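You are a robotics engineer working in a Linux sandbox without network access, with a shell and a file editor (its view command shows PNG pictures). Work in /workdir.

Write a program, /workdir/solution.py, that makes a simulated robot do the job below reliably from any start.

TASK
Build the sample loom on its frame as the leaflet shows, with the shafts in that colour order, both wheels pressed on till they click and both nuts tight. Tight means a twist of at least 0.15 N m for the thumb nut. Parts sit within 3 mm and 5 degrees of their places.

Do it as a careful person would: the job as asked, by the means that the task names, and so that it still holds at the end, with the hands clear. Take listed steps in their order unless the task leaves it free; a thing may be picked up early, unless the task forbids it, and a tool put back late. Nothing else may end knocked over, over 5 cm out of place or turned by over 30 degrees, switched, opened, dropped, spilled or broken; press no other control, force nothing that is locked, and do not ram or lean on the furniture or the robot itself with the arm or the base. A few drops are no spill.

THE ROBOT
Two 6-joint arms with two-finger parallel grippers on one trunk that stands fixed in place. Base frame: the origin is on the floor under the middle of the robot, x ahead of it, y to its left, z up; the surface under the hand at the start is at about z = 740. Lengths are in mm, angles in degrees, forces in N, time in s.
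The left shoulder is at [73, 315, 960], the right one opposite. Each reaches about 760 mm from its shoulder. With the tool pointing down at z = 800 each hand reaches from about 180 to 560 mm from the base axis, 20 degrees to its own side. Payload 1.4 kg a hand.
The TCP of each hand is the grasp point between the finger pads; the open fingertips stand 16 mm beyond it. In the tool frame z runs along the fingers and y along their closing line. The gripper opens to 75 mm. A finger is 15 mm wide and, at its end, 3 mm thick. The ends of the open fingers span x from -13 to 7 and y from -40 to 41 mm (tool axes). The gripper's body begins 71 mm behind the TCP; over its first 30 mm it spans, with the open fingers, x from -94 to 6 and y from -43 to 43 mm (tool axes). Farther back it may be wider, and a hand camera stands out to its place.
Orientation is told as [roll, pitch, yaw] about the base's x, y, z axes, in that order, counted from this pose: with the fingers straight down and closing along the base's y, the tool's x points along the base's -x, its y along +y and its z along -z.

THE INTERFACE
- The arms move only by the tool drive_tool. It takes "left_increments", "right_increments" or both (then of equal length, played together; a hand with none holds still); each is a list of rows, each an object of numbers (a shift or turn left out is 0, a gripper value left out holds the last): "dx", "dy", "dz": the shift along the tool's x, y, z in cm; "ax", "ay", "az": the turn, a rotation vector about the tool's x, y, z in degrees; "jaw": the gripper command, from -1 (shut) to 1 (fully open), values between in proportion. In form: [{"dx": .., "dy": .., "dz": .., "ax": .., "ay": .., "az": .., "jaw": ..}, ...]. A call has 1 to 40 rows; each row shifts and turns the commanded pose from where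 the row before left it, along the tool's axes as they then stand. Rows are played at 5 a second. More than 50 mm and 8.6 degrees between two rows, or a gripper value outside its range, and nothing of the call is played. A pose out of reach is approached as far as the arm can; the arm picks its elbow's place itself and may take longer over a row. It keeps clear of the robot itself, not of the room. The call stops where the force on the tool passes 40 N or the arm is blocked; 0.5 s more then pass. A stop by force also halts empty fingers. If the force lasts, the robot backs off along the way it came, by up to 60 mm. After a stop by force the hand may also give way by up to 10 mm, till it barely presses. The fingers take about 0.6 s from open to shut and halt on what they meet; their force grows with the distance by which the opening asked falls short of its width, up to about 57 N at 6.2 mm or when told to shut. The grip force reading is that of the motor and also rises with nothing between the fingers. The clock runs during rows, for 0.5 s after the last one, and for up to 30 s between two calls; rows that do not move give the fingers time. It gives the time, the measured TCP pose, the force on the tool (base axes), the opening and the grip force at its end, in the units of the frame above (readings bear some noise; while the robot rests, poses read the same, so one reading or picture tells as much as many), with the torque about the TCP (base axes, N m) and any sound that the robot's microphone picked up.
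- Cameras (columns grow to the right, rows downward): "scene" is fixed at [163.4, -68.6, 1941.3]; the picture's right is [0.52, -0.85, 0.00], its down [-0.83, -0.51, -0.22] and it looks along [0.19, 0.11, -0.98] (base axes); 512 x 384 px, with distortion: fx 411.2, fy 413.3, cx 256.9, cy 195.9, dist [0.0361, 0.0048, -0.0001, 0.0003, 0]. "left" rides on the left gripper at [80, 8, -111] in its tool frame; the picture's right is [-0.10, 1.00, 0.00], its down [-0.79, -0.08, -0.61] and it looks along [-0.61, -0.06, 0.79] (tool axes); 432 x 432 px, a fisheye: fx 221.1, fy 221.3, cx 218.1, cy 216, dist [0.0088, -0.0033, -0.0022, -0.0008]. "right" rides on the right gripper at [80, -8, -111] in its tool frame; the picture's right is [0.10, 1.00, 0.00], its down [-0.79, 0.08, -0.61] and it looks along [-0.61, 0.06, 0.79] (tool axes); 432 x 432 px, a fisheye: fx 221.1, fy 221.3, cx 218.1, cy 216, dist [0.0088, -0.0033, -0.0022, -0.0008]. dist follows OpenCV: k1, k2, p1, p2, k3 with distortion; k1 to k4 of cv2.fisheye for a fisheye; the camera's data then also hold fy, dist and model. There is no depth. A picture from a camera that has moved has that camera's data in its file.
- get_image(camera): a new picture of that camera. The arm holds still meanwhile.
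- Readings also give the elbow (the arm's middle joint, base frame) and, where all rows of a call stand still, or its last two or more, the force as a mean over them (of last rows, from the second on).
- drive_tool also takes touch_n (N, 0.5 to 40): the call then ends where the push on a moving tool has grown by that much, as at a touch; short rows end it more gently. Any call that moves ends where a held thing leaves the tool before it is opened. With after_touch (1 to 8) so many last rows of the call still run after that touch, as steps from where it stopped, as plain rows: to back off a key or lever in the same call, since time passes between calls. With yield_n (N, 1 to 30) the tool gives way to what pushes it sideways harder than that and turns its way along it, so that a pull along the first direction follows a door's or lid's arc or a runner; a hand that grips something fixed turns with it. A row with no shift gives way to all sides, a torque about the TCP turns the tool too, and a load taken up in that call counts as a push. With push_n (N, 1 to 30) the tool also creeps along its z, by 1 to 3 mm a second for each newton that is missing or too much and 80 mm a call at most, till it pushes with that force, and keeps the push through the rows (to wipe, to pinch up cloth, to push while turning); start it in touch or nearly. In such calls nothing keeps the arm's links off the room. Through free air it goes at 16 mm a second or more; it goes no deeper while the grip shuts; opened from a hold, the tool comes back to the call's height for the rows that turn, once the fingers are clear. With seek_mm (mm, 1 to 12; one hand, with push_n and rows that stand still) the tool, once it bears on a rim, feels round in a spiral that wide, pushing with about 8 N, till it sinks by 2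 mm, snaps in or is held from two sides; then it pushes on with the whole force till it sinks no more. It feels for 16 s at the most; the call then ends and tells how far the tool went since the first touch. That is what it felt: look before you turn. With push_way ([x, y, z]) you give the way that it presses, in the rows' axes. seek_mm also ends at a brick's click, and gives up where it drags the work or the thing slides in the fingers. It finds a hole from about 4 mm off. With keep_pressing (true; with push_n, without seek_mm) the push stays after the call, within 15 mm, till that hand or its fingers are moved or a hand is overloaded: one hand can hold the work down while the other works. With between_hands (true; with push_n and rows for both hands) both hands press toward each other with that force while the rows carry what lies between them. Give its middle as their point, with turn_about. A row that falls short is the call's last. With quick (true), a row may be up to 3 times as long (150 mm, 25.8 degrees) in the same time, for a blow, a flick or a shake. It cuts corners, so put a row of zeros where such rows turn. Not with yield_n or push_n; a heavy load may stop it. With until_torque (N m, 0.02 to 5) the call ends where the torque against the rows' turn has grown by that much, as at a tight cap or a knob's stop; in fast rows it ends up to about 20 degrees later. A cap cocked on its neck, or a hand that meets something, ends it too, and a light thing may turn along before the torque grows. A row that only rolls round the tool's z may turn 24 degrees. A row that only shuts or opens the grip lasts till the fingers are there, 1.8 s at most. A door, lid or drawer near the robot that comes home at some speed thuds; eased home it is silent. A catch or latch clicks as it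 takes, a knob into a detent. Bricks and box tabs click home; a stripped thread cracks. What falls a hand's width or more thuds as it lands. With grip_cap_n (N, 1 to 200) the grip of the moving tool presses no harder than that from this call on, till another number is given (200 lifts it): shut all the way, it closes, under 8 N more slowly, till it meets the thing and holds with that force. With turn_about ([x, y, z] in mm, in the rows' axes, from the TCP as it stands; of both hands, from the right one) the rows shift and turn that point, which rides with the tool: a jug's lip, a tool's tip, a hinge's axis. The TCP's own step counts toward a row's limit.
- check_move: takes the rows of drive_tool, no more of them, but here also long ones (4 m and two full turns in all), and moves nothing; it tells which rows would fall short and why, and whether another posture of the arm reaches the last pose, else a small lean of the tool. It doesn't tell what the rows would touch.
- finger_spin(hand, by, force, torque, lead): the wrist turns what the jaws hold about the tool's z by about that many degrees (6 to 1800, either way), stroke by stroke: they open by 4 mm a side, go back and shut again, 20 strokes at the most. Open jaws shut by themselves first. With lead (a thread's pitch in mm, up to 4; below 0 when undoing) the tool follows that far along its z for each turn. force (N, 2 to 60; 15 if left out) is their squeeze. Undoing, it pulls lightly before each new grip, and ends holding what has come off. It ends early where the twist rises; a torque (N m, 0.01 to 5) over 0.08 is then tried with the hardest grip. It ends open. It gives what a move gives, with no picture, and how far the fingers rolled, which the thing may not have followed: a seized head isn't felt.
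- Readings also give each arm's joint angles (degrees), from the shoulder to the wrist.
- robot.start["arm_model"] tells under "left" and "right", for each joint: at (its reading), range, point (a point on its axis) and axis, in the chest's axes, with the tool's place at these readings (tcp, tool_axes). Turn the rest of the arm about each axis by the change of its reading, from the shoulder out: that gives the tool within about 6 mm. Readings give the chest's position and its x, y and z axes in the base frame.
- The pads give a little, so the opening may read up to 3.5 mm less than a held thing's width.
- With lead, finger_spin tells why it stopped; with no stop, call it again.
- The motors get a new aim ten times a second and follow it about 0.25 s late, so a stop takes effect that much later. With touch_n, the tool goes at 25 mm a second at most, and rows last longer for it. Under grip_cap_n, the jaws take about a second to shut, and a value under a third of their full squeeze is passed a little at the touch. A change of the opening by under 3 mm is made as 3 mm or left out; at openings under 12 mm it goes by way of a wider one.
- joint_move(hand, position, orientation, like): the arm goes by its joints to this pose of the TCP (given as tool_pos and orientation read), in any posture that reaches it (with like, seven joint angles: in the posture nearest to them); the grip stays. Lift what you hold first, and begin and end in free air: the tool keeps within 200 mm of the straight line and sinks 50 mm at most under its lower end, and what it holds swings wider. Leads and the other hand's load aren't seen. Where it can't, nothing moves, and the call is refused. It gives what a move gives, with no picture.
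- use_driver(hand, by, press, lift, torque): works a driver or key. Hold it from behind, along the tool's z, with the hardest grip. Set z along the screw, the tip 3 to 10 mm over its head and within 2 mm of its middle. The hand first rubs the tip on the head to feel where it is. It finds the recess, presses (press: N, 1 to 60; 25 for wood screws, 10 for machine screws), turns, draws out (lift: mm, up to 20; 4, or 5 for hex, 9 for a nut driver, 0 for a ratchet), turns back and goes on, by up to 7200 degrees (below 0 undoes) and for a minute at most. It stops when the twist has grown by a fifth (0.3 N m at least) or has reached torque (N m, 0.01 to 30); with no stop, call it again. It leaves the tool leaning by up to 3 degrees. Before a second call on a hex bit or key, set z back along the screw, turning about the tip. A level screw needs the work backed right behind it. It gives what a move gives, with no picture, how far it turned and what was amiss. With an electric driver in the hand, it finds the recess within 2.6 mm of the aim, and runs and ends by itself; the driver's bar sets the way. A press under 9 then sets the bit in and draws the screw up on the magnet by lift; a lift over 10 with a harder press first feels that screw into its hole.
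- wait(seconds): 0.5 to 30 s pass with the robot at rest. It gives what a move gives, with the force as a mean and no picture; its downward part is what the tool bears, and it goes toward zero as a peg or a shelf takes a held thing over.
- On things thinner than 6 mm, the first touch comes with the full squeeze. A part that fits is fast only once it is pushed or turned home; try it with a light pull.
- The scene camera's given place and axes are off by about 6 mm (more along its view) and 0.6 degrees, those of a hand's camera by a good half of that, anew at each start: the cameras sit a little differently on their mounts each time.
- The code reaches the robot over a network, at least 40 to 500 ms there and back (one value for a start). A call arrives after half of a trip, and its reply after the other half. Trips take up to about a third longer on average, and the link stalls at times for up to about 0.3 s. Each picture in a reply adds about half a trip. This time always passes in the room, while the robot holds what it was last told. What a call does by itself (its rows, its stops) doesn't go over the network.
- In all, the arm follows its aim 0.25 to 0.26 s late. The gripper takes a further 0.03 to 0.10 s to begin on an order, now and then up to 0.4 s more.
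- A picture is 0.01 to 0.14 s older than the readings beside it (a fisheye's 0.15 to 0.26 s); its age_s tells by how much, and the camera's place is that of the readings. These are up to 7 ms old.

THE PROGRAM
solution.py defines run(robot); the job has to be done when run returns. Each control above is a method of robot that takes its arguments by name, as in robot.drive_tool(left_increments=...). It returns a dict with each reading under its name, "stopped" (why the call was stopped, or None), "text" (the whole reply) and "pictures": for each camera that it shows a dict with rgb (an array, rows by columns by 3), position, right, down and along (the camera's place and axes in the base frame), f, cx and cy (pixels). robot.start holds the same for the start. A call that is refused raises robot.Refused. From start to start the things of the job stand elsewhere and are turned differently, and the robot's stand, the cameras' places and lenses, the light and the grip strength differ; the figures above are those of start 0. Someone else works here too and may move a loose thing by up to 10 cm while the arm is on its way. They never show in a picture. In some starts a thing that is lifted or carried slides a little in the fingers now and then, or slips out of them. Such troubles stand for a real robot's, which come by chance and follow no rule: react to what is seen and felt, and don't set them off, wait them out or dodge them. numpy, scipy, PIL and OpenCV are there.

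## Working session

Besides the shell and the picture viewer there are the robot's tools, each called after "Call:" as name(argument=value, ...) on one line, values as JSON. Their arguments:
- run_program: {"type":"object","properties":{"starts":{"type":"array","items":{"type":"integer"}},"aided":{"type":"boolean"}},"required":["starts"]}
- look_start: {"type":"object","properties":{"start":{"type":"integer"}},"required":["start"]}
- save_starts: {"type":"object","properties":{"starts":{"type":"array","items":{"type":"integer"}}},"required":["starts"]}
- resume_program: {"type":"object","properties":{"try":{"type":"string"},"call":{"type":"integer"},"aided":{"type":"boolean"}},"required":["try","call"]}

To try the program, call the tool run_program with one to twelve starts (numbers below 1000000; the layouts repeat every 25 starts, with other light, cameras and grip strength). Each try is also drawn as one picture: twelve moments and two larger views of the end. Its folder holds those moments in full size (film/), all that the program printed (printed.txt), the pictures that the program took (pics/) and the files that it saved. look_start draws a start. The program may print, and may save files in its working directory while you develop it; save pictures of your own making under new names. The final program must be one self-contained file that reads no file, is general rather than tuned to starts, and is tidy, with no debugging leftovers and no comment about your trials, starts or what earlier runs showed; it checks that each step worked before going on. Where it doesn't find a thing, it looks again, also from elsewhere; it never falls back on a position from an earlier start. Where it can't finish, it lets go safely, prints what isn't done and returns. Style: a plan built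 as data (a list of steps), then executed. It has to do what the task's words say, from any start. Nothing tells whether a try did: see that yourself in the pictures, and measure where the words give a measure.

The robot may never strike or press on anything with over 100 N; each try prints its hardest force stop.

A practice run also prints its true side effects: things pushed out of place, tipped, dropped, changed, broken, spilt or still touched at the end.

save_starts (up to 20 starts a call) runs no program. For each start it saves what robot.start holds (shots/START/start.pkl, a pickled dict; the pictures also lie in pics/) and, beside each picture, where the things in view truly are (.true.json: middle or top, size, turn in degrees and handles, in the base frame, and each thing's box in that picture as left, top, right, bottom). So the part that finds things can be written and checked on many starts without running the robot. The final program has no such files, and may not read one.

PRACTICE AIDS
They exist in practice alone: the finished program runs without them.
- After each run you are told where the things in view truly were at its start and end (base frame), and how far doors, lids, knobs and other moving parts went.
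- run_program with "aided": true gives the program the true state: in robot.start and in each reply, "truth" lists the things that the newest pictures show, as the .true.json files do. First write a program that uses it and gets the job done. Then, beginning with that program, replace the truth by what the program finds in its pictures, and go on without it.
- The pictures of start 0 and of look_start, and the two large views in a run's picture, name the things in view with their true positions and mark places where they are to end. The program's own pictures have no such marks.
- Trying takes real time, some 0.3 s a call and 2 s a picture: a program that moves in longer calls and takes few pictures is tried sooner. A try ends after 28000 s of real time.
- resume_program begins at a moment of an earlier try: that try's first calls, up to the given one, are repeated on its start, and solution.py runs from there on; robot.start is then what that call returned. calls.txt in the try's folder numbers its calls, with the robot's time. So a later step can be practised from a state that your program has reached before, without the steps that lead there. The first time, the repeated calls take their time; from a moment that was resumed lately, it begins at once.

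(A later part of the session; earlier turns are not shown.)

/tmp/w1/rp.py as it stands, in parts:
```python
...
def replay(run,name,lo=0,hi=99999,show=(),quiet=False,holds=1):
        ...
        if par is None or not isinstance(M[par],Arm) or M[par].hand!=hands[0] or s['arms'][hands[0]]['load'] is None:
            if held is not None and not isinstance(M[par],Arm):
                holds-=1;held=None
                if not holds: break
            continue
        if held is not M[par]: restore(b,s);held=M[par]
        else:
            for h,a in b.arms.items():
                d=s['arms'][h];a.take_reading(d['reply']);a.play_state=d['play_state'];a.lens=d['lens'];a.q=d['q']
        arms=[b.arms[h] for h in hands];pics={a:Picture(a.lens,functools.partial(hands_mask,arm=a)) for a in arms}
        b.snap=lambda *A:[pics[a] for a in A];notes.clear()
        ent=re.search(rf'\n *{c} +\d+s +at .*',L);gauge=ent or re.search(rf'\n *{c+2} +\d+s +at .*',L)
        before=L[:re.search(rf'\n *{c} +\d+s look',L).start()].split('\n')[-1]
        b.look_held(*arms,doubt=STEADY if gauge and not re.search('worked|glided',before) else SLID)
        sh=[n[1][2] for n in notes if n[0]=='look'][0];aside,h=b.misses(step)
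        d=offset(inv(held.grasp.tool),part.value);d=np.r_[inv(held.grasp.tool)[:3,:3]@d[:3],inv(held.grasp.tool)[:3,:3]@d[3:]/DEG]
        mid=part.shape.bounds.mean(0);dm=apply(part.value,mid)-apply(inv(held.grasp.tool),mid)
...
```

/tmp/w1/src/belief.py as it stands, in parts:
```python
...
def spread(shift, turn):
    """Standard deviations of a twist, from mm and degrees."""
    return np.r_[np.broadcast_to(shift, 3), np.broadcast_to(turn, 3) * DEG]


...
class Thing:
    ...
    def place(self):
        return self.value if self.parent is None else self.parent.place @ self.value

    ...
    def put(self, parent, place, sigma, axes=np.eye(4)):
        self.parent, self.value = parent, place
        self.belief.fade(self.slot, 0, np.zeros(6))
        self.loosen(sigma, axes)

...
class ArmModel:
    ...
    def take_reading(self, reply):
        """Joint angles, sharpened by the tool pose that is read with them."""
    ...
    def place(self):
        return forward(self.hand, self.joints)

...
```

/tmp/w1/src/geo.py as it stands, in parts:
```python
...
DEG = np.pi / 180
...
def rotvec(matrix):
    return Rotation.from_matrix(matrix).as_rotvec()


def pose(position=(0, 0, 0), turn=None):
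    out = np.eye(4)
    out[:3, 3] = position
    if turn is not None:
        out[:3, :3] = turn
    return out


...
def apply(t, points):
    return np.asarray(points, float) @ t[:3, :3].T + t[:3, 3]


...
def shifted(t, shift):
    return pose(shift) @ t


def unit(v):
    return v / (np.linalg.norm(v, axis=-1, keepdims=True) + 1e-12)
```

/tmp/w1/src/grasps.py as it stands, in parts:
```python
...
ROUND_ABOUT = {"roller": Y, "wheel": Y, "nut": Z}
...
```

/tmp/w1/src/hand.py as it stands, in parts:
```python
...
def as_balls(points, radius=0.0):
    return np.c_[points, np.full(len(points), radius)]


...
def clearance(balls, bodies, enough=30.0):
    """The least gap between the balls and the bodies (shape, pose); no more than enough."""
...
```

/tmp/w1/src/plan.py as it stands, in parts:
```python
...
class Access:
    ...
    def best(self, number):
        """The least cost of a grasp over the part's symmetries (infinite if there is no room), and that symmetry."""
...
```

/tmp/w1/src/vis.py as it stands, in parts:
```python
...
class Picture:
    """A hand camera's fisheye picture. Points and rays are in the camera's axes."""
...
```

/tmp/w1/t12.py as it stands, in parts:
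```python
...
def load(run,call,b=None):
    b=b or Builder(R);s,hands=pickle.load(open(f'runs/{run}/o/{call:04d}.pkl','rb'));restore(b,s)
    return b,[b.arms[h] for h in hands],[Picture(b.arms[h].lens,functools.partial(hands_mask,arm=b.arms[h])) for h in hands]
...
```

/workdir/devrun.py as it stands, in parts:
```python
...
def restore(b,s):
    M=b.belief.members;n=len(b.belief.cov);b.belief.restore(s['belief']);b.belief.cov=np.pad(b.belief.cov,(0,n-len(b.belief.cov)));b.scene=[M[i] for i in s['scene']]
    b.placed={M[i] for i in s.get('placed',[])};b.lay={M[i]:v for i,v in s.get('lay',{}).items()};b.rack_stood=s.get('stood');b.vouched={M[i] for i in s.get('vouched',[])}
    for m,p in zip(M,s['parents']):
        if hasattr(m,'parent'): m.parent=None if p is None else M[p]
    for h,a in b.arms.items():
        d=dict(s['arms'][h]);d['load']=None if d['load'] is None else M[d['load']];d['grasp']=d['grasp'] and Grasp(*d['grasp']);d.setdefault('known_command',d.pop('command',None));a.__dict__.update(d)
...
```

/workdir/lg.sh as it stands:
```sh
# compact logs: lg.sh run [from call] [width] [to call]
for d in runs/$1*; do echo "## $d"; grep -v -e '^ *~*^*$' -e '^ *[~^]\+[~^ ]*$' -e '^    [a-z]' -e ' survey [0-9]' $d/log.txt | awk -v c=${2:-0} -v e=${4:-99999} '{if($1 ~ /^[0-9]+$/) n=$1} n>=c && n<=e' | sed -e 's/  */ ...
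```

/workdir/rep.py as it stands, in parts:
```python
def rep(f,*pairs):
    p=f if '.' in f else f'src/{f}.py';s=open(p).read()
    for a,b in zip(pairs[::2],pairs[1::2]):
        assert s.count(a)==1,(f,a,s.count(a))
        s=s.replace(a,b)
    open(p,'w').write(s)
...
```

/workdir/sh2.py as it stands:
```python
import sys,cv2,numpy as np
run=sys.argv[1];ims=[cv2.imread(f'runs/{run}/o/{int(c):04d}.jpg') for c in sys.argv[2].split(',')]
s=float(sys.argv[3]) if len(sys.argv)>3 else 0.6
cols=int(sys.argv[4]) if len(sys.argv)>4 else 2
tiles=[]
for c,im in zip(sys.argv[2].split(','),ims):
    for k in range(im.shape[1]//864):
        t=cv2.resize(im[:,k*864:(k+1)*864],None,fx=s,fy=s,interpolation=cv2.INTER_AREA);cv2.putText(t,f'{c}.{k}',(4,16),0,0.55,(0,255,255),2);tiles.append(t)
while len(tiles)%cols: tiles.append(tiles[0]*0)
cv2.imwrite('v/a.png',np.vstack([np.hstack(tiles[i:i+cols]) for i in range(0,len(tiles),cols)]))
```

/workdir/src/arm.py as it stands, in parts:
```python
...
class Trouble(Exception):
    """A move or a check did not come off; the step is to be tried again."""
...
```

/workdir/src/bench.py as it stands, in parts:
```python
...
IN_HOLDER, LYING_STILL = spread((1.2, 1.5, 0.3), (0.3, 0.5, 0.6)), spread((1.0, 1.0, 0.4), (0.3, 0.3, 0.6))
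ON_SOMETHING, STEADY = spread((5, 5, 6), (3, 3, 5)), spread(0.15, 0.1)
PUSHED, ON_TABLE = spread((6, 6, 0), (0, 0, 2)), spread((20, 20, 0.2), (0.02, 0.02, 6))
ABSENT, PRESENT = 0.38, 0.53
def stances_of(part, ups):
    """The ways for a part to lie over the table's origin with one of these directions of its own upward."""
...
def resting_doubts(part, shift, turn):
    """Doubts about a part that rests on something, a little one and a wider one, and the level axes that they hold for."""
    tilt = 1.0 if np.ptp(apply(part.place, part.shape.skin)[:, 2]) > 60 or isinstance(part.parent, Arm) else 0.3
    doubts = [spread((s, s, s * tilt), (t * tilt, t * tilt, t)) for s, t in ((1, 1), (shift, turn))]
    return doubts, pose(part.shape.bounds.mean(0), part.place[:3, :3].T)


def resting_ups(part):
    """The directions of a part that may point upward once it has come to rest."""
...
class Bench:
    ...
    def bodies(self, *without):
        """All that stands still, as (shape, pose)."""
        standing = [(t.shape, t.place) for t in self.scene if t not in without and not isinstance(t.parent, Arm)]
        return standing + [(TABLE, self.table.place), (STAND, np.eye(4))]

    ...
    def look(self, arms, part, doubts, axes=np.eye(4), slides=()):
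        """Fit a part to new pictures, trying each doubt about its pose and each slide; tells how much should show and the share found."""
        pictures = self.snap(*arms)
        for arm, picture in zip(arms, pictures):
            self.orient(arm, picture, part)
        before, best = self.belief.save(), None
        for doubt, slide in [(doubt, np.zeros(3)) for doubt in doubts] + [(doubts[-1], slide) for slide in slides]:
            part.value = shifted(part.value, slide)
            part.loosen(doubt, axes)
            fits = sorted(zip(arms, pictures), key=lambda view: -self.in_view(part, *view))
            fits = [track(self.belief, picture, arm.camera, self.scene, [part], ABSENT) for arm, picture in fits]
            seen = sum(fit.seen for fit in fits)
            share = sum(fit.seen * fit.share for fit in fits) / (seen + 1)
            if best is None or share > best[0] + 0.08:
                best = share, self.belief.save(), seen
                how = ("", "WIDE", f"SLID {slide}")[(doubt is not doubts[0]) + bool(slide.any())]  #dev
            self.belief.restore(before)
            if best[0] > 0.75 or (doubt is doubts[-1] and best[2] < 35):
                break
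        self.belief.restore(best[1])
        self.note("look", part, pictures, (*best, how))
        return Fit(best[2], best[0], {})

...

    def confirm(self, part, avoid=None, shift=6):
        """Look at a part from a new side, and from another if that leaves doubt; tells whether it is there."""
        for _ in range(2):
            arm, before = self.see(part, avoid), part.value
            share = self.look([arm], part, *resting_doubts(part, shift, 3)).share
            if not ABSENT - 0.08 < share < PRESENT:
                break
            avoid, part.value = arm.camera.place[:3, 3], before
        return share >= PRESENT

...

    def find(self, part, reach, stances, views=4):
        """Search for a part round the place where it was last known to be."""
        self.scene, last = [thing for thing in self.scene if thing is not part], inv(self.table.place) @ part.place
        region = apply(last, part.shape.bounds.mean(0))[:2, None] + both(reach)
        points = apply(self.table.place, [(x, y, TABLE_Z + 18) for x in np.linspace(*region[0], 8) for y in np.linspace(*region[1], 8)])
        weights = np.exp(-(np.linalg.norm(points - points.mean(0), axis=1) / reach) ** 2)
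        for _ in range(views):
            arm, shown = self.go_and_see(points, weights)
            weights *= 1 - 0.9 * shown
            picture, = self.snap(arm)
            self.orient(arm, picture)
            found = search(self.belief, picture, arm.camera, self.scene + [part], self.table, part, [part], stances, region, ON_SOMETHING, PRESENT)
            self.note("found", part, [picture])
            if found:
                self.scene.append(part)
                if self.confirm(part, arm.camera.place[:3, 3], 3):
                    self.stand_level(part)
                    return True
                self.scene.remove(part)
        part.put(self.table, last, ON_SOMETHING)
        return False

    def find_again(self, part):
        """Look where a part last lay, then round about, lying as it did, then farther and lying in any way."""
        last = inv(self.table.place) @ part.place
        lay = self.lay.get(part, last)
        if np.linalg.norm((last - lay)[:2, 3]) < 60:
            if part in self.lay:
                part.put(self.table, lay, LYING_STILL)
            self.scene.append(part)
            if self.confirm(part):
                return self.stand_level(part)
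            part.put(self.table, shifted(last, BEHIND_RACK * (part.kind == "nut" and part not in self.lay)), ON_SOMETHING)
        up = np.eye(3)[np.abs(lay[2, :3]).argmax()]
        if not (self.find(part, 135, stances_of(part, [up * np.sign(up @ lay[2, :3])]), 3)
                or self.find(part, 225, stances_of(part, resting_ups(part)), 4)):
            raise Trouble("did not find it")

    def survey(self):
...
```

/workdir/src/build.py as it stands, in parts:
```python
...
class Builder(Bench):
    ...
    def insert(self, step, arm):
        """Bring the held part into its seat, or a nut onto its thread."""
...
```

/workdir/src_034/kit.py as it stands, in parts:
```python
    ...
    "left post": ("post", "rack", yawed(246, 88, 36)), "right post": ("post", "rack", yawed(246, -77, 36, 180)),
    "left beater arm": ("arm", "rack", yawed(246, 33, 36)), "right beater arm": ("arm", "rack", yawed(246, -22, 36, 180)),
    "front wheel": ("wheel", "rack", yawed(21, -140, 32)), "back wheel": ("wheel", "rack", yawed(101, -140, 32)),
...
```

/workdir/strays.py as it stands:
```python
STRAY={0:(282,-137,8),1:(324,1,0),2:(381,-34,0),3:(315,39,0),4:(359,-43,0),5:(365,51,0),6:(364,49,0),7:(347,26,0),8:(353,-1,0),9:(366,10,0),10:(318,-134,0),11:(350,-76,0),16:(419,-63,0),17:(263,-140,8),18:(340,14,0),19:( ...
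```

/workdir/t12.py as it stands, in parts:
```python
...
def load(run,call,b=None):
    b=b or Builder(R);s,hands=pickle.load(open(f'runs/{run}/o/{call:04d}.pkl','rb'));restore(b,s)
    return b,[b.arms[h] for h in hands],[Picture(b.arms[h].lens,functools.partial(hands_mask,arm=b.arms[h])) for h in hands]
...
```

```bash
cd /workdir; cat src/search.py; sed -n 1,135p src/vis.py
```

```text
from hand import *

# ---------------------------------------------------------------- looking for a thing over a wide area
def outline_scores(picture, camera, edges, points, shifts):
    """How well the picture shows these edge samples (at points in the room) when moved by each shift."""
    pixels = picture.project(apply(inv(camera), points + shifts[:, None]))
    sides = np.stack([picture.sample(picture.coarse, pixels + s * edges["normal"]) for s in both(2.2)], 2)
    step = sides[:, :, 1] - sides[:, :, 0]
    strength = (step * step * (1, 3, 3)).sum(2)
    own = edges["who"] >= 0
    misfit = ((((sides - edges["look"]) / (0.7, 0.16, 0.2)) ** 2).sum(3) * own).sum(2) / np.maximum(own.sum(1), 1)
    in_view = picture.clearance(pixels) > 2
    return (in_view * strength / (strength + 0.25 ** 2) / (1 + (misfit / 4) ** 2)).sum(1) / np.maximum(in_view.sum(1), 0.7 * len(points))


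def likely_places(picture, camera, root, group, stances, region):
    """Places for root, with its group, best first, from stances (poses over the origin) shifted within the region (table axes)."""
    found, rng, cell = [], np.random.default_rng(0), 90.0
    kept = root.parent, root.value
    fine = np.stack(np.meshgrid(*[np.arange(-cell / 2, cell / 2, 5.0)] * 2, [0]), -1).reshape(-1, 3)
    for x in np.arange(region[0][0], region[0][1], cell) + cell / 2:
        for y in np.arange(region[1][0], region[1][1], cell) + cell / 2:
            for stance in stances:
                root.parent, root.value = None, shifted(stance, (x, y, 0))
                bodies = [(t.shape, t.place) for t in group]
                edges = visible_edges(picture, camera, bodies, range(len(group)), 4.0, clip=False)
                some = rng.permutation(len(edges["body"]))[:110]
                if len(some) >= 8:
                    edges = {name: values[some] for name, values in edges.items()}
                    points = np.array([apply(bodies[b][1], p) for b, p in zip(edges["body"], edges["point"])])
                    scores = outline_scores(picture, camera, edges, points, fine)
                    found += [(scores[i], shifted(root.value, fine[i])) for i in np.argsort(-scores)[:6]]
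    root.parent, root.value = kept
    corners = []
    for score, place in sorted(found, key=lambda f: -f[0]):
        if all(np.abs(apply(place, root.shape.bounds) - other).max() > 12 for other in corners):
            corners.append(apply(place, root.shape.bounds))
            yield place


def search(belief, picture, camera, scene, table, root, group, stances, region, sigma, need):
    """Put root on the table where the picture shows it best, give or take sigma. Gives the fit if it is good enough, else None."""
    before, parent, best = belief.save(), root.parent, (0, None)
    others = [(thing.shape, thing.place) for thing in scene if thing not in group and thing.kind not in ("tray", "rack")]

    def vacant(place):
        return clearance(moved_balls(place, np.vstack([as_balls(root.shape.skin, -4), as_balls(root.shape.core, -1)])), others) > 0

    places = likely_places(picture, inv(table.value) @ camera.place, root, group, stances, region)
    for place in itertools.islice((p for p in places if vacant(table.value @ p)), 6):
        root.put(table, place, sigma, pose(turn=place[:3, :3].T))
        fit = track(belief, picture, camera, scene, group, need)
        share = fit.share * fit.seen / (fit.seen + 3)
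        if share > best[0] and vacant(root.place):
            best = share, belief.save(), fit
        belief.restore(before)
    picture.share = best[0]  #dev
    if best[0] < need:
        root.parent = parent
        return None
    belief.restore(best[1])
    return best[2]
from shapes import *

# ---------------------------------------------------------------- pictures and edge matching
TABLE_Z, BURNT_OUT = 740.0, 238
LOOK, SHADING = np.array(list(LOOKS.values())), np.array([0.5, -0.08, -0.12])
TO_LIGHT_AND_HUE = np.array([[0.35, 0.45, 0.2], [1, -1, 0], [0.35, 0.35, -0.7]])
FUZZY = [MATERIALS.index(m) for m in ("steel", "brass", "wires")]


class Picture:
    """A hand camera's fisheye picture. Points and rays are in the camera's axes."""

    def __init__(self, data, hidden=None):
        self.rgb = np.asarray(data["rgb"])
        self.fits = []  #dev
        self.focal = np.array([data["f"], data["fy"]])
        self.centre = np.array([data["cx"], data["cy"]])
        self.angles = np.linspace(0, 1.6, 801)
        self.radii = self.angles * (1 + sum(k * self.angles ** (2 * i + 2) for i, k in enumerate(data["dist"])))
        self.smooth = cv2.GaussianBlur(self.rgb.astype(np.float32), (0, 0), 0.6)
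        self.coarse = (np.log(cv2.GaussianBlur(self.smooth, (0, 0), 0.9) + 12) @ TO_LIGHT_AND_HUE.T).astype(np.float32)
        rows, cols = self.rgb.shape[:2]
        free = np.hypot(*np.meshgrid(np.arange(cols) - data["cx"], np.arange(rows) - data["cy"])) < 0.545 * cols
        free[[0, -1]] = free[:, [0, -1]] = False
        if hidden is not None:
            free &= ~hidden(self)
        self.room = cv2.distanceTransform(free.astype(np.uint8), cv2.DIST_L2, 3)

    def project(self, points):
        across = np.hypot(points[..., 0], points[..., 1]) + 1e-9
        radius = np.interp(np.arctan2(across, points[..., 2]), self.angles, self.radii)
        return points[..., :2] * (radius / across)[..., None] * self.focal + self.centre

    def rays(self, pixels):
        flat = (pixels - self.centre) / self.focal
        angle = np.interp(np.linalg.norm(flat, axis=-1), self.radii, self.angles)[..., None]
        return np.concatenate([unit(flat) * np.sin(angle), np.cos(angle)], -1)

    @staticmethod
    def sample(image, pixels):
        pixels = pixels.astype(np.float32)
        return cv2.remap(image, pixels[..., 0], pixels[..., 1], cv2.INTER_LINEAR)

    def clearance(self, pixels):
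        """How far pixels lie from the rim of the picture and from the hand itself."""
        col, row = np.clip(np.round(pixels).astype(int), 0, np.array(self.room.shape[::-1]) - 1).T
        return self.room[row, col].T


def cast(bodies, camera, rays):
    """What the rays meet: distance, body number (-1 for the table), material and normal."""
    rays = rays @ camera[:3, :3].T
    distance = np.minimum((camera[2, 3] - TABLE_Z + 15) / np.maximum(-rays[:, 2], 1e-6), 5000)
    who, material, normal = np.full(len(rays), -1), np.zeros(len(rays), int), np.tile(Z, (len(rays), 1))
    for number, (shape, place) in enumerate(bodies):
        hit, d, m, n = shape.cast(apply(inv(place), camera[:3, 3]), rays @ place[:3, :3])
        nearer = d < distance[hit]
        hit = hit[nearer]
        distance[hit], who[hit], material[hit], normal[hit] = d[nearer], number, m[nearer], n[nearer] @ place[:3, :3].T
    return distance, who, material, normal


def visible_edges(picture, camera, bodies, wanted, gap=2.5, clip=True):
    """Edge samples of the wanted bodies that should show cleanly, with the colour step expected across each."""
    found = []
    for number in wanted:
        shape, place = bodies[number]
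        local = inv(camera) @ place
        rows = shape.outline(inv(local)[:3, 3])
        points = apply(local, shape.points(rows))
        pixels = picture.project(points)
        tangent = picture.project(points + 0.5 * rows[:, 4:7] @ local[:3, :3].T) - pixels
        keep = ((picture.clearance(pixels) > 3) | (not clip)) & (points[:, 2] > 20) & (np.linalg.norm(tangent, axis=1) > 0.08)
        cells = np.c_[pixels[keep] // gap, np.round(unit(tangent[keep])), np.linalg.norm(points[keep], axis=1) // 6]
        keep = np.flatnonzero(keep)[np.unique(cells, axis=0, return_index=True)[1]]
        found.append((np.full(len(keep), number), rows[keep], shape.points(rows[keep]), pixels[keep],
                      unit(tangent[keep])[:, ::-1] * (1, -1), np.linalg.norm(points[keep], axis=1)))
    names = "body", "row", "point", "pixel", "normal", "range"
    edges = {name: np.concatenate([f[i] for f in found]) for i, name in enumerate(names)}

    def beside(px):
        spots = edges["pixel"] + np.array(both(px))[:, None, None] * edges["normal"]
        return [a.reshape(2, len(edges["body"]), *a.shape[1:]) for a in cast(bodies, camera, picture.rays(spots).reshape(-1, 3))]

    distance, who = beside(0.05)[:2]
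    keep = ((who == edges["body"]) & (np.abs(distance - edges["range"]) < 2.5)).any(0) & (distance.min(0) > edges["range"] - 3)
    edges = {name: values[keep] for name, values in edges.items()}
    (distance, who, material, normal), (_, who_far, material_far, normal_far) = beside(0.5), beside(2.2)
    clean = ((who == who_far) & (material == material_far) & ((normal * normal_far).sum(2) > 0.6)).all(0)
    look = LOOK[material] + SHADING * (normal_far[..., 2:] - 1)
    edges.update(step=look[1] - look[0], look=look.swapaxes(0, 1), who=who.T, material=material.T)
    edges["vague"] = np.isin(material, FUZZY).any(0) | (distance.max(0) > 900)
    distinct = (material[0] != material[1]) | ((normal[0] * normal[1]).sum(1) < 0.5) | (np.abs(distance[0] - distance[1]) > 8)
    keep = clean & distinct
    return {name: values[keep] for name, values in edges.items()}


def unshaded(difference):
    """A difference in look, less the change of hue that comes with more or less light."""
    return difference + difference[..., :1] * (0, 0.13, 0.18)


def edge_candidates(picture, edges, reach, count=4):
    """Colour steps across each edge sample: their offsets (px) and how well each suits the expected step."""
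    offsets = np.arange(-reach - 2, reach + 2.1, 0.5)
    normal = edges["normal"][:, None]
    line = edges["pixel"][:, None] + offsets[:, None] * normal
    colour = sum(picture.sample(picture.smooth, line + s * normal[..., ::-1] * (1, -1)) for s in (-1.2, 0, 1.2)) / 3
    slope = np.linalg.norm(colour[:, 2:] - colour[:, :-2], axis=2)[:, 2:-2]
    light, clipped = np.log(colour + 12), colour > BURNT_OUT
    rise, expected = light[:, 8:] - light[:, :-8], edges["step"][:, None] @ np.linalg.inv(TO_LIGHT_AND_HUE.T)
    expected = np.where(np.where(expected > rise, clipped[:, 8:], clipped[:, :-8]), rise, expected) @ TO_LIGHT_AND_HUE.T
    step, before, here, after = rise @ TO_LIGHT_AND_HUE.T, slope[:, :-2], slope[:, 1:-1], slope[:, 2:]
    spread = np.array([0.35, 0.07, 0.08]) + np.array([0.15, 0.2, 0.2]) * np.abs(edges["step"][:, None]) + 0.15 * edges["vague"][:, None, None]
    misfit = ((unshaded(step - expected) / spread) ** 2).sum(2)
    strength = (step * step * (1, 3, 3)).sum(2)
    suits = strength / (strength + 0.15 ** 2) * (1 + misfit / 6) ** -3
    suits *= (here > before) & (here >= after) & (here > 2.0) & (picture.clearance(line[:, 4:-4]) > 2)
    exact = offsets[4:-4] + 0.25 * (before - after) / np.minimum(before - 2 * here + after, -1e-6)
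    best = np.argsort(-suits, 1)[:, :count]
    return np.take_along_axis(exact, best, 1), np.take_along_axis(suits, best, 1)


def lies_on_edge(picture, edges, shifts):
    """Whether the picture changes across each shifted edge sample, in whatever colours; and whether it could, not being burnt out."""
    normal, spots = edges["normal"][:, None, None], edges["pixel"] + edges["normal"] * shifts[:, None]
    grid = spots[:, None, None] + np.arange(-4, 4.1, 0.5)[:, None, None] * normal + np.array([-2, 0, 2])[:, None] * normal[..., ::-1] * (1, -1)
    colour = picture.sample(picture.smooth, grid.reshape(len(spots), -1, 2)).reshape(*grid.shape[:3], 3)
    light = np.log(colour + 12)
    across = np.linalg.norm((light[:, 3:] - light[:, :-3]).mean(2), axis=2)
    along = np.linalg.norm((light[:, 5:12, 2] - light[:, 5:12, 0]).mean(1), axis=1) * 1.5 / 4
    peak = across[:, 5:9].max(1)
    return (peak > 0.035) & (peak > 2.5 * along) & (peak > 0.9 * across[:, 3:11].max(1)), colour[:, 2:-2].min((1, 2, 3)) < BURNT_OUT - 8
```

```bash
cd /workdir; sh lg.sh 033_start32 918 130 1100 | grep -v -e ">> jump" -e closing| head -30; python3 sh2.py 033_start32 890,893,900,903,906,918 0.45 3; cat src/shapes.py | sed -n 1,127p
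```

```text
## runs/033_start32
 918 2205s found arm 0.84 [594.2 74.5 761.1] [-110.1 26.6 111.1]
 921 2240s look arm 1 share 0.19 seen 28 
 921 2240s TROUBLE did not find it
 927 2258s found arm 0.41 [595 36.6 880.4] [19 13.3 -176.3]
 931 2270s found arm 0.39 [595 36.6 880.4] [19 13.3 -176.3]
 934 2281s found arm 0.59 [615 -82.5 754.4] [-0.3 0.6 -102.7]
 940 2299s look arm 1 share 0.16 seen 70 
 943 2306s found arm 0.40 [595 36.6 880.4] [19 13.3 -176.3]
 947 2345s found arm 0.72 [575.8 40.9 762.3] [-23.4 -86 -21.4]
 951 2383s look arm 1 share 0.17 seen 38 
 954 2388s found arm 0.73 [579.3 54.9 768.6] [-25.1 -86.3 -18.5]
 958 2424s look arm 1 share 0.67 seen 59 WIDE
 958 2424s TROUBLE found no way to hold it that reaches its place
 958 2424s TROUBLE found no way to hold it that reaches its place
 958 2424s TROUBLE found no way to hold it that reaches its place
 958 2424s TROUBLE found no way to hold it that reaches its place
 958 2424s TROUBLE found no way to hold it that reaches its place
 958 2424s TROUBLE found no way to hold it that reaches its place
=== review call 958 t 2424 real 4383 cpu 786
amiss []
=== back beam call 968 t 2457 real 4422 cpu 789
 968 2457s TROUBLE found no way to hold it that reaches its place
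 968 2457s TROUBLE found no way to hold it that reaches its place
 968 2457s TROUBLE found no way to hold it that reaches its place
 968 2457s TROUBLE found no way to hold it that reaches its place
 968 2457s TROUBLE found no way to hold it that reaches its place
 968 2457s TROUBLE found no way to hold it that reaches its place
 968 2457s TROUBLE found no way to hold it that reaches its place
 968 2457s TROUBLE found no way to hold it that reaches its place
from geo import *

# ---------------------------------------------------------------- solids made of boxes and cylinders
# How each material looks when it faces up: log brightness, red over green, and yellow over blue.
LOOKS = {
    "table": (4.44, -0.05, 0.17), "wood": (5.05, 0.19, 0.32), "tray": (4.74, 0.17, 0.28), "peg": (5.22, 0.1, 0.21),
    "dark": (4.45, 0.27, 0.29), "cloth": (5.4, 0.05, 0.09), "steel": (5.04, 0.06, 0.12), "black": (4.25, 0.09, 0.12),
    "brass": (4.8, 0.25, 0.72), "hole": (4.07, 0.34, 0.52), "red": (4.7, 0.72, 0.39), "yellow": (5.1, 0.2, 0.65),
    "green": (4.68, -0.34, 0.18), "blue": (4.58, -0.18, -0.22), "wires": (4.85, 0.1, 0.19)}
MATERIALS = list(LOOKS)


def box(material, x, y, z):
    return MATERIALS.index(material), -1, np.sort(np.array([x, y, z], float), 1).T


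def rod(material, axis, centre, radius, span):
    """A cylinder along an axis; centre gives the two other coordinates."""
    limits = [(c - radius, c + radius) for c in centre]
    limits.insert(axis, span)
    return MATERIALS.index(material), axis, np.sort(np.array(limits, float), 1).T


def both(half):
    return -half, half


class Shape:
    def __init__(self, solids, spacing=5.0):
        self.material = np.array([s[0] for s in solids])
        self.axis = np.array([s[1] for s in solids])
        self.lo = np.array([s[2][0] for s in solids])
        self.hi = np.array([s[2][1] for s in solids])
        self.spacing = spacing
        self.edges = self._fixed_edges()
        self.bounds = np.array([self.lo.min(0), self.hi.max(0)])
        skin = self.points(self.outline(np.array([900.0, 1, 1])))
        self.skin = skin[np.unique(np.round(skin / 7), axis=0, return_index=True)[1]]
        size, middle = self.hi - self.lo, (self.lo + self.hi) / 2
        stout, length = (size.min(1) > 6) & (self.material != MATERIALS.index("hole")), size * np.eye(3)[size.argmax(1)]
        self.core = np.vstack([(middle + part * length)[stout] for part in np.linspace(-0.35, 0.35, 8)])

    def _along(self, length):
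        n = max(1, int(round(length / self.spacing)), 2 if length > 5 else 1)
        return (np.arange(n) + 0.5) / n

    def _material_at(self, points):
        u = (points[:, None] - self.lo) / (self.hi - self.lo) * 2 - 1
        inside = (np.abs(u) < 1).all(2)
        across = np.arange(3) != self.axis[:, None]
        inside &= (self.axis < 0) | ((u * u * across).sum(2) < 1)
        return np.where(inside.any(1), self.material[inside.argmax(1)], -1)

    def _fixed_edges(self):
        """Samples (solid, place within its box, tangent) of the edges that show on the surface."""
        rows = []
        for k, (axis, size) in enumerate(zip(self.axis, self.hi - self.lo)):
            for a in range(3) if axis < 0 else [axis]:
                ea, eb, ec = np.roll(np.eye(3), -a, 0)
                if axis < 0:
                    rows += [np.r_[k, s * ea + i * eb + j * ec, ea, eb]
                             for s in self._along(size[a]) for i in (0, 1) for j in (0, 1) if size[a] > 2.5]
                    continue
                n = max(10, int(np.pi * (size @ eb) / self.spacing * 1.3))
                for angle in np.arange(n) * 2 * np.pi / n:
                    out = np.cos(angle) * eb + np.sin(angle) * ec
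                    rows += [np.r_[k, end * ea + (eb + ec + out) / 2, np.cross(ea, out), out] for end in (0, 1)]
        rows = np.array(rows)
        points = self.points(rows)
        u, v = rows[:, 7:10] * 0.08, np.cross(rows[:, 4:7], rows[:, 7:10]) * 0.08
        a, b, c, d = (self._material_at(points + i * u + j * v) for i, j in ((1, 1), (1, -1), (-1, -1), (-1, 1)))
        keep = ~((a == b) & (c == d) | (a == d) & (b == c)) & (np.min([a, b, c, d], 0) < 0)
        _, first = np.unique(np.round(points[keep] / 0.7), axis=0, return_index=True)
        return rows[keep][np.sort(first), :7]

    def points(self, rows):
        k = rows[:, 0].astype(int)
        return self.lo[k] + rows[:, 1:4] * (self.hi[k] - self.lo[k])

    def outline(self, eye):
        """Edge samples as seen from a point: the fixed ones and the cylinders' flanks."""
        rows = [self.edges]
        for k in np.flatnonzero((self.axis >= 0) & (self.material != MATERIALS.index("hole"))):
            size, ea = self.hi[k] - self.lo[k], np.eye(3)[self.axis[k]]
            to_eye = (eye - (self.lo[k] + self.hi[k]) / 2) * (1 - ea)
            ratio = size[self.axis[k] - 1] / 2 / (np.linalg.norm(to_eye) + 1e-9)
            if ratio < 0.9:
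                s = self._along(size @ ea)[:, None]
                for side in both(np.sqrt(1 - ratio ** 2)):
                    out = ratio * unit(to_eye) + side * np.cross(ea, unit(to_eye))
                    rows.append(np.c_[np.full(len(s), k), s * ea + (1 - ea + out) / 2, np.tile(ea, (len(s), 1))])
        return np.vstack(rows)

    def distance(self, points):
        """From each point to the surface (below 0 inside)."""
        d = np.abs(points[:, None] - (self.lo + self.hi) / 2) - (self.hi - self.lo) / 2
        for k in np.flatnonzero(self.axis >= 0):
            across, radius = np.arange(3) != self.axis[k], (self.hi[k] - self.lo[k])[self.axis[k] - 1] / 2
            d[:, k, across] = np.c_[np.linalg.norm(d[:, k, across] + radius, axis=1) - radius, np.full(len(d), -1e3)]
        return (np.linalg.norm(np.maximum(d, 0), axis=2) + np.minimum(d.max(2), 0)).min(1)

    def cast(self, eye, rays):
        """The rays that hit, and for each its distance, material and surface normal."""
        recip = 1 / np.where(np.abs(rays) < 1e-9, 1e-9, rays)
        a, b = (self.lo.min(0) - eye) * recip, (self.hi.max(0) - eye) * recip
        some = np.flatnonzero(np.maximum(np.minimum(a, b).max(1), 0) < np.maximum(a, b).min(1))
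        rays, recip = rays[some], recip[some].T[:, :, None].astype(np.float32)
        a = (self.lo - eye).T[:, None].astype(np.float32) * recip
        b = (self.hi - eye).T[:, None].astype(np.float32) * recip
        enter, leave = np.minimum(a, b), np.maximum(a, b)
        for k in np.flatnonzero(self.axis >= 0):
            across = np.arange(3) != self.axis[k]
            d, o = rays[:, across], (eye - (self.lo[k] + self.hi[k]) / 2)[across]
            dd, od = (d * d).sum(1) + 1e-12, d @ o
            square = od * od - dd * (o @ o - ((self.hi[k] - self.lo[k])[across][0] / 2) ** 2)
            half = np.where(square > 0, np.sqrt(np.abs(square)), -1.0)
            enter[across, :, k], leave[across, :, k] = (-od - half) / dd, (-od + half) / dd
        near = enter.max(0)
        near[(near > leave.min(0)) | (near < 0)] = np.inf
        k = near.argmin(1)
        hit = np.flatnonzero(np.isfinite(near[np.arange(len(k)), k]))
        k, rays = k[hit], rays[hit]
        distance, face = near[hit, k], enter[:, hit, k].argmax(0)
        normal = -np.eye(3)[face] * np.sign(rays)
        radial = (eye + rays * distance[:, None] - (self.lo[k] + self.hi[k]) / 2) * (np.arange(3) != self.axis[k, None])
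        flank = (self.axis[k] >= 0) & (face != self.axis[k])
        return some[hit], distance, self.material[k], np.where(flank[:, None], unit(radial), normal)
```

View /workdir/v/a.png

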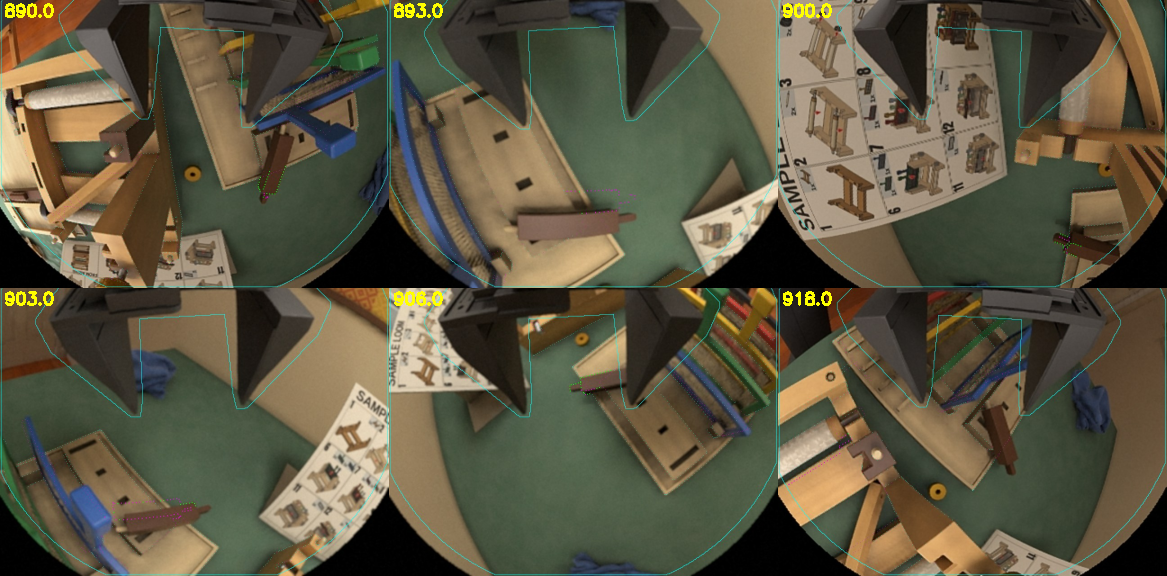

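```bash
cd /workdir; cat > /tmp/e.py <<'E'
from rep import *
rep('bench','''            if best[0] > 0.75 or (doubt is doubts[-1] and best[2] < 35):
''','''            if best[0] > 0.75 or (doubt is doubts[-1] and best[2] < 35 and best[0] > PRESENT):
''','''    def confirm(self, part, avoid=None, shift=6):
''','''    def confirm(self, part, avoid=None, shift=6, slides=()):
''','''*resting_doubts(part, shift, 3)).share''','''*resting_doubts(part, shift, 3), slides).share''',
'''    def find(self, part, reach, stances, views=4):
        """Search for a part round the place where it was last known to be."""
''','''    def rests(self, part, shift=0.0):
        """Whether a part, shifted, would lie on something rather than in it or in the air."""
        return -7 < clearance(as_balls(apply(part.place, part.shape.skin) + shift), self.bodies(part)) < 7

    def find(self, part, reach, stances, doubt, views):
        """Search for a part round the place where it was last known to be; a second view tells how high it lies."""
''','''stances, region, ON_SOMETHING, PRESENT)
''','''stances, region, doubt, PRESENT)
''','''                if self.confirm(part, arm.camera.place[:3, 3], 3):
''','''                eye = arm.camera.place[:3, 3]
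                slides = np.outer(np.arange(-76, 100, 9), unit(eye - apply(part.place, part.shape.bounds.mean(0))))
                if self.confirm(part, eye, 3, [slide for slide in slides if self.rests(part, slide)]) and self.rests(part):
''','''then farther and lying in any way."""''','''then lying in any way, higher up and farther off."""''',
'''        if not (self.find(part, 135, stances_of(part, [up * np.sign(up @ lay[2, :3])]), 3)
                or self.find(part, 225, stances_of(part, resting_ups(part)), 4)):
            raise Trouble("did not find it")
''','''        as_before, any_way = stances_of(part, [up * np.sign(up @ lay[2, :3])]), stances_of(part, resting_ups(part))
        searches = [(135, as_before, ON_SOMETHING, 3), (225, any_way, LEANING, 3), (135, shifted(np.array(any_way), 55 * Z), LEANING, 3)]
        if not any(self.find(part, *plan) for plan in searches + [(450, any_way, ON_SOMETHING, 6)] * (part.kind in ROUND_ABOUT)):
            raise Trouble("did not find it")
''','''ON_SOMETHING, STEADY = spread((5, 5, 6), (3, 3, 5)), spread(0.15, 0.1)''','''ON_SOMETHING, LEANING, STEADY = spread((5, 5, 6), (3, 3, 5)), spread((5, 5, 9), (9, 9, 6)), spread(0.15, 0.1)''')
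rep('search','''        root.put(table, place, sigma, pose(turn=place[:3, :3].T))
''','''        root.put(table, place, sigma, pose(root.shape.bounds.mean(0) * (len(group) == 1), place[:3, :3].T))
''')
E
PYTHONPATH=. python3 /tmp/e.py; grep -n "leaflet" src/bench.py | head -3; cat > w3.py <<'E'
import sys; sys.path.insert(0,'/workdir')
from rp import *
def load33(run,call,b=None):
    b=b or Builder(R);s,hands=pickle.load(open(f'runs/{run}/o/{call:04d}.pkl','rb'));restore(b,s)
    return b,[b.arms[h] for h in hands],[Picture(b.arms[h].lens,functools.partial(hands_mask,arm=b.arms[h])) for h in hands]
T=[]
for c1,c2 in ((890,893),(900,903),(906,911),(918,921)):
    run='033_start32';b,(arm,),(pic,)=load33(run,c1);part=b.parts['right beater arm'];b.find_moved=lambda *a:None
    s2,h2=pickle.load(open(f'runs/{run}/o/{c2:04d}.pkl','rb'))
    b.go_and_see=lambda *a:(arm,0);b.snap=lambda *a:[pic]
    def see(*a):
        A=b.arms[h2[0]]
        for h,x in b.arms.items():
            d=s2['arms'][h];x.take_reading(d['reply']);x.lens=d['lens'];x.q=d['q'];x.play_state=d['play_state']
        p2=Picture(A.lens,functools.partial(hands_mask,arm=A));b.snap=lambda *a:[p2];return A
    b.see=see;b.note=lambda tag,*w:print('   ',tag,w[2][0] if tag=='look' else w[1][0].share,w[2][2:] if tag=='look' else '',part.place[:3,3],rotvec(part.place[:3,:3])/DEG)
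    t=time.time();print(c1,b.find(part,135,stances_of(part,resting_ups(part)),LEANING,1),time.time()-t)
E
export OMP_NUM_THREADS=1 OPENBLAS_NUM_THREADS=1; python3 w3.py
```

```text
11:                 "leaflet": ((550, 820), (-340, 110))}
16:    ("right", aimed((330, -450, 1000), 40, 50), "leaflet"), ("right", aimed((330, -200, 1010), -25, 40), None),
19:    ("left", aimed((520, 100, 1060), -25, 40), "leaflet"), ("left", aimed((300, 120, 1080), 15, 40), None)]
    found 0.8667938290310923  [596.7  67.8 760.6] [-110.4   27.2  110.4]
    look 0.6885807290739976 (np.float64(32.690033935999054), 'SLID [-12.3  -4.7  18.9]') [578.4  63.2 783.4] [-110.4   28.3  112.7]
890 True 16.995062828063965
    found 0.7503719458632029  [577.5  89.9 760.4] [-110.6   26.8  108.2]
    look 0.7592670695029932 (np.float64(50.38939446111017), 'SLID [  3.5 -24.1  20.8]') [578.7  63.6 782.7] [-110.6   27.7  112.2]
900 True 16.50882077217102
    found 0.7271734991427927  [580.3  51.1 760.1] [-24.6 -84.9 -19.9]
    look 0.5661695945432376 (np.float64(96.28516263327754), 'SLID [ 0.7  9.  21.2]') [578.7  63.7 783.3] [-21.4 -86.6 -22.5]
906 True 14.704917907714844
    found 0.79516785301104  [593.6  73.9 762.5] [-111.2   27.   107.3]
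    look 0.6997258417394937 (np.float64(63.611372031743876), 'SLID [-10.1  -9.8  18.2]') [578.2  62.8 782.7] [-110.    27.8  112. ]
918 True 17.211249828338623
```

```bash
cd /workdir; export OMP_NUM_THREADS=1 OPENBLAS_NUM_THREADS=1; (timeout 280 python3 mock.py a 3 15 17 "dict(slips={'left beater arm':[250],'right beater arm':[330]})" > /tmp/a.txt 2>&1 & timeout 280 python3 mock.py b 5 3 7 "dict(slips={'back wheel':[200],'front beam':[330]})" > /tmp/b.txt 2>&1; wait); cat /tmp/a.txt /tmp/b.txt; sh lg.sh m_a 0 140 | grep -e MOCK -e TROUBLE -e found -e RESULT -e === -e SLID -e Error; sh lg.sh m_b 0 140 | grep -e MOCK -e TROUBLE -e found -e RESULT -e === -e SLID -e Error -e " out"
```

```text
Trouble with the back wheel: it slipped out of the right hand.
Trouble with the front beam: it slipped out of the right hand.
Trouble with the front beam: it is not where it was.
Trouble with the front beam: the right hand does not hold it.
=== left beater arm call 0 t 0 real 0 cpu 1
 MOCK dropped left beater arm [624 179.2 788.5]
 17 26s TROUBLE it slipped out of the left hand
 23 33s found arm 0.26 [588.1 176.6 874.1] [3.7 -7.3 6 ]
 28 40s found arm 0.13 [588.2 176.4 873.9] [3.8 -7.2 6 ]
 33 51s found arm 0.31 [588.2 176.4 873.8] [3.8 -7.2 6 ]
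 36 59s found arm 0.88 [632.7 169.2 764.1] [77.7 -61 -62.7]
 43 83s look arm 1 share 0.78 seen 56 SLID [-4.7 8.9 20.7]
 MOCK dropped left beater arm [358.5 39.7 828.2]
 120 207s TROUBLE it does not sit in its place
 128 227s found arm 0.00 [359.9 -2.1 811.8] [-0 0.2 -0.1]
 133 241s found arm 0.49 [359.9 -2.1 811.8] [-0 0.2 -0.1]
 137 250s found arm 0.59 [398.1 80.4 755.9] [71.7 -67.2 -74.7]
 153 282s found arm 0.47 [359.9 -2.1 811.8] [-0 0.1 -0.1]
 159 295s found arm 0.00 [359.9 -2.1 811.8] [-0 0.1 -0.1]
 163 301s found arm 0.05 [359.9 -2.1 811.8] [-0 0.1 -0.1]
 168 314s found arm 0.54 [379.1 108.5 813.2] [1.7 -89.1 -2.2]
 175 329s look arm 1 share 0.40 seen 22 SLID [10 14.8 -45.6]
 186 358s found arm 0.74 [276.2 -134.1 810.8] [-1.3 -125.5 -128.7]
 192 371s look arm 1 share 0.67 seen 49 SLID [1.2 9.4 10.3]
 200 382s TROUBLE it is not where it was
 247 457s TROUBLE the right hand does not hold it
 252 463s look arm 1 share 0.18 seen 27 SLID [-15.2 0 15.9]
 276 498s TROUBLE the right hand does not hold it
 302 530s TROUBLE the right hand does not hold it
=== back wheel call 0 t 0 real 0 cpu 1
 MOCK dropped back wheel [484.8 -14 788.5]
 26 38s TROUBLE it slipped out of the right hand
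 26 38s out [0 0 0] 14
 29 42s out [0 0 0] 14
 34 55s found wheel 0.29 [484 -12.5 940.8] [4.8 -13.4 -3.6]
 39 68s found wheel 0.22 [484 -12.6 940.3] [4.8 -13.4 -3.6]
 43 75s found wheel 0.62 [425.4 -13.6 769.1] [0.1 -0 -0.7]
 50 89s found wheel 0.35 [484.1 -12.5 940.7] [4.8 -13.3 -3.6]
 56 98s found wheel 0.39 [484 -12.4 940.8] [4.8 -13.4 -3.6]
 62 113s found wheel 0.17 [484 -12.5 940.8] [4.8 -13.4 -3.6]
 65 117s found wheel 0.62 [472.7 -7.5 812.9] [-4.5 -89.8 -4.8]
 69 125s look wheel 1 share 0.97 seen 47 SLID [11 -6.1 -28.3]
 103 187s out [0 0 -48] -8.29
 120 217s out [-8.4 2.4 -30.8] -1.47
RESULT back wheel None true [[0 0 0]] [0]
=== back beam call 121 t 219 real 63 cpu 63
 177 305s out [-0 0 -40] -8.06
 178 308s out [0 14.1 -7.6] 13.54
RESULT back beam None true [[0 0 0] [0 0 0]] [0 0]
=== front beam call 182 t 310 real 80 cpu 80
 MOCK dropped front beam [432.5 -258.2 821.7]
 202 350s TROUBLE it slipped out of the right hand
 202 350s out [0 0 0] 14
 205 353s out [0 0 0] 14
 208 356s found beam 0.62 [378 -258.9 747.5] [2 -3 80.1]
 211 360s look beam 1 share 0.40 seen 84 SLID [6.3 10 57.8]
 214 366s look beam 1 share 0.69 seen 76 SLID [6.3 10 57.8]
 217 370s found beam 0.57 [522.1 -291.4 739.7] [-3.7 8.9 88.3]
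 224 381s found beam 0.34 [522.1 -291.4 739.8] [-3.7 8.9 88.3]
 228 387s found beam 0.54 [495.9 -272.2 757.3] [-61.9 73.7 61.9]
 231 391s look beam 1 share 0.83 seen 97 SLID [-31.2 16.6 68.4]
 234 396s found beam 0.56 [440.9 -267.3 757.6] [-62.5 74.1 61.5]
 238 404s look beam 1 share 0.92 seen 46 SLID [-33.7 9.3 88.3]
 245 422s TROUBLE it is not where it was
 245 422s out [0 0 0] 14
 245 422s out [0 0 0] 14
 259 451s TROUBLE the right hand does not hold it
 259 451s out [0 0 0] 14
 MOCK dropped front beam [431.6 -259.9 820.3]
 260 453s out [0 0 -48] -8.53
 MOCK dropped front beam [291.5 -100.2 846 ]
 322 549s out [0 -0 -48] -8.30
RESULT front beam None true [[8.2 -0.2 0 ] [8.9 -0.2 0 ]] [5.7 5.7]
=== left post call 326 t 553 real 205 cpu 203
 366 617s out [-0 -0 -64] -7.99
RESULT left post None true [[0 0 0] [0 0 0]] [0 0]
```

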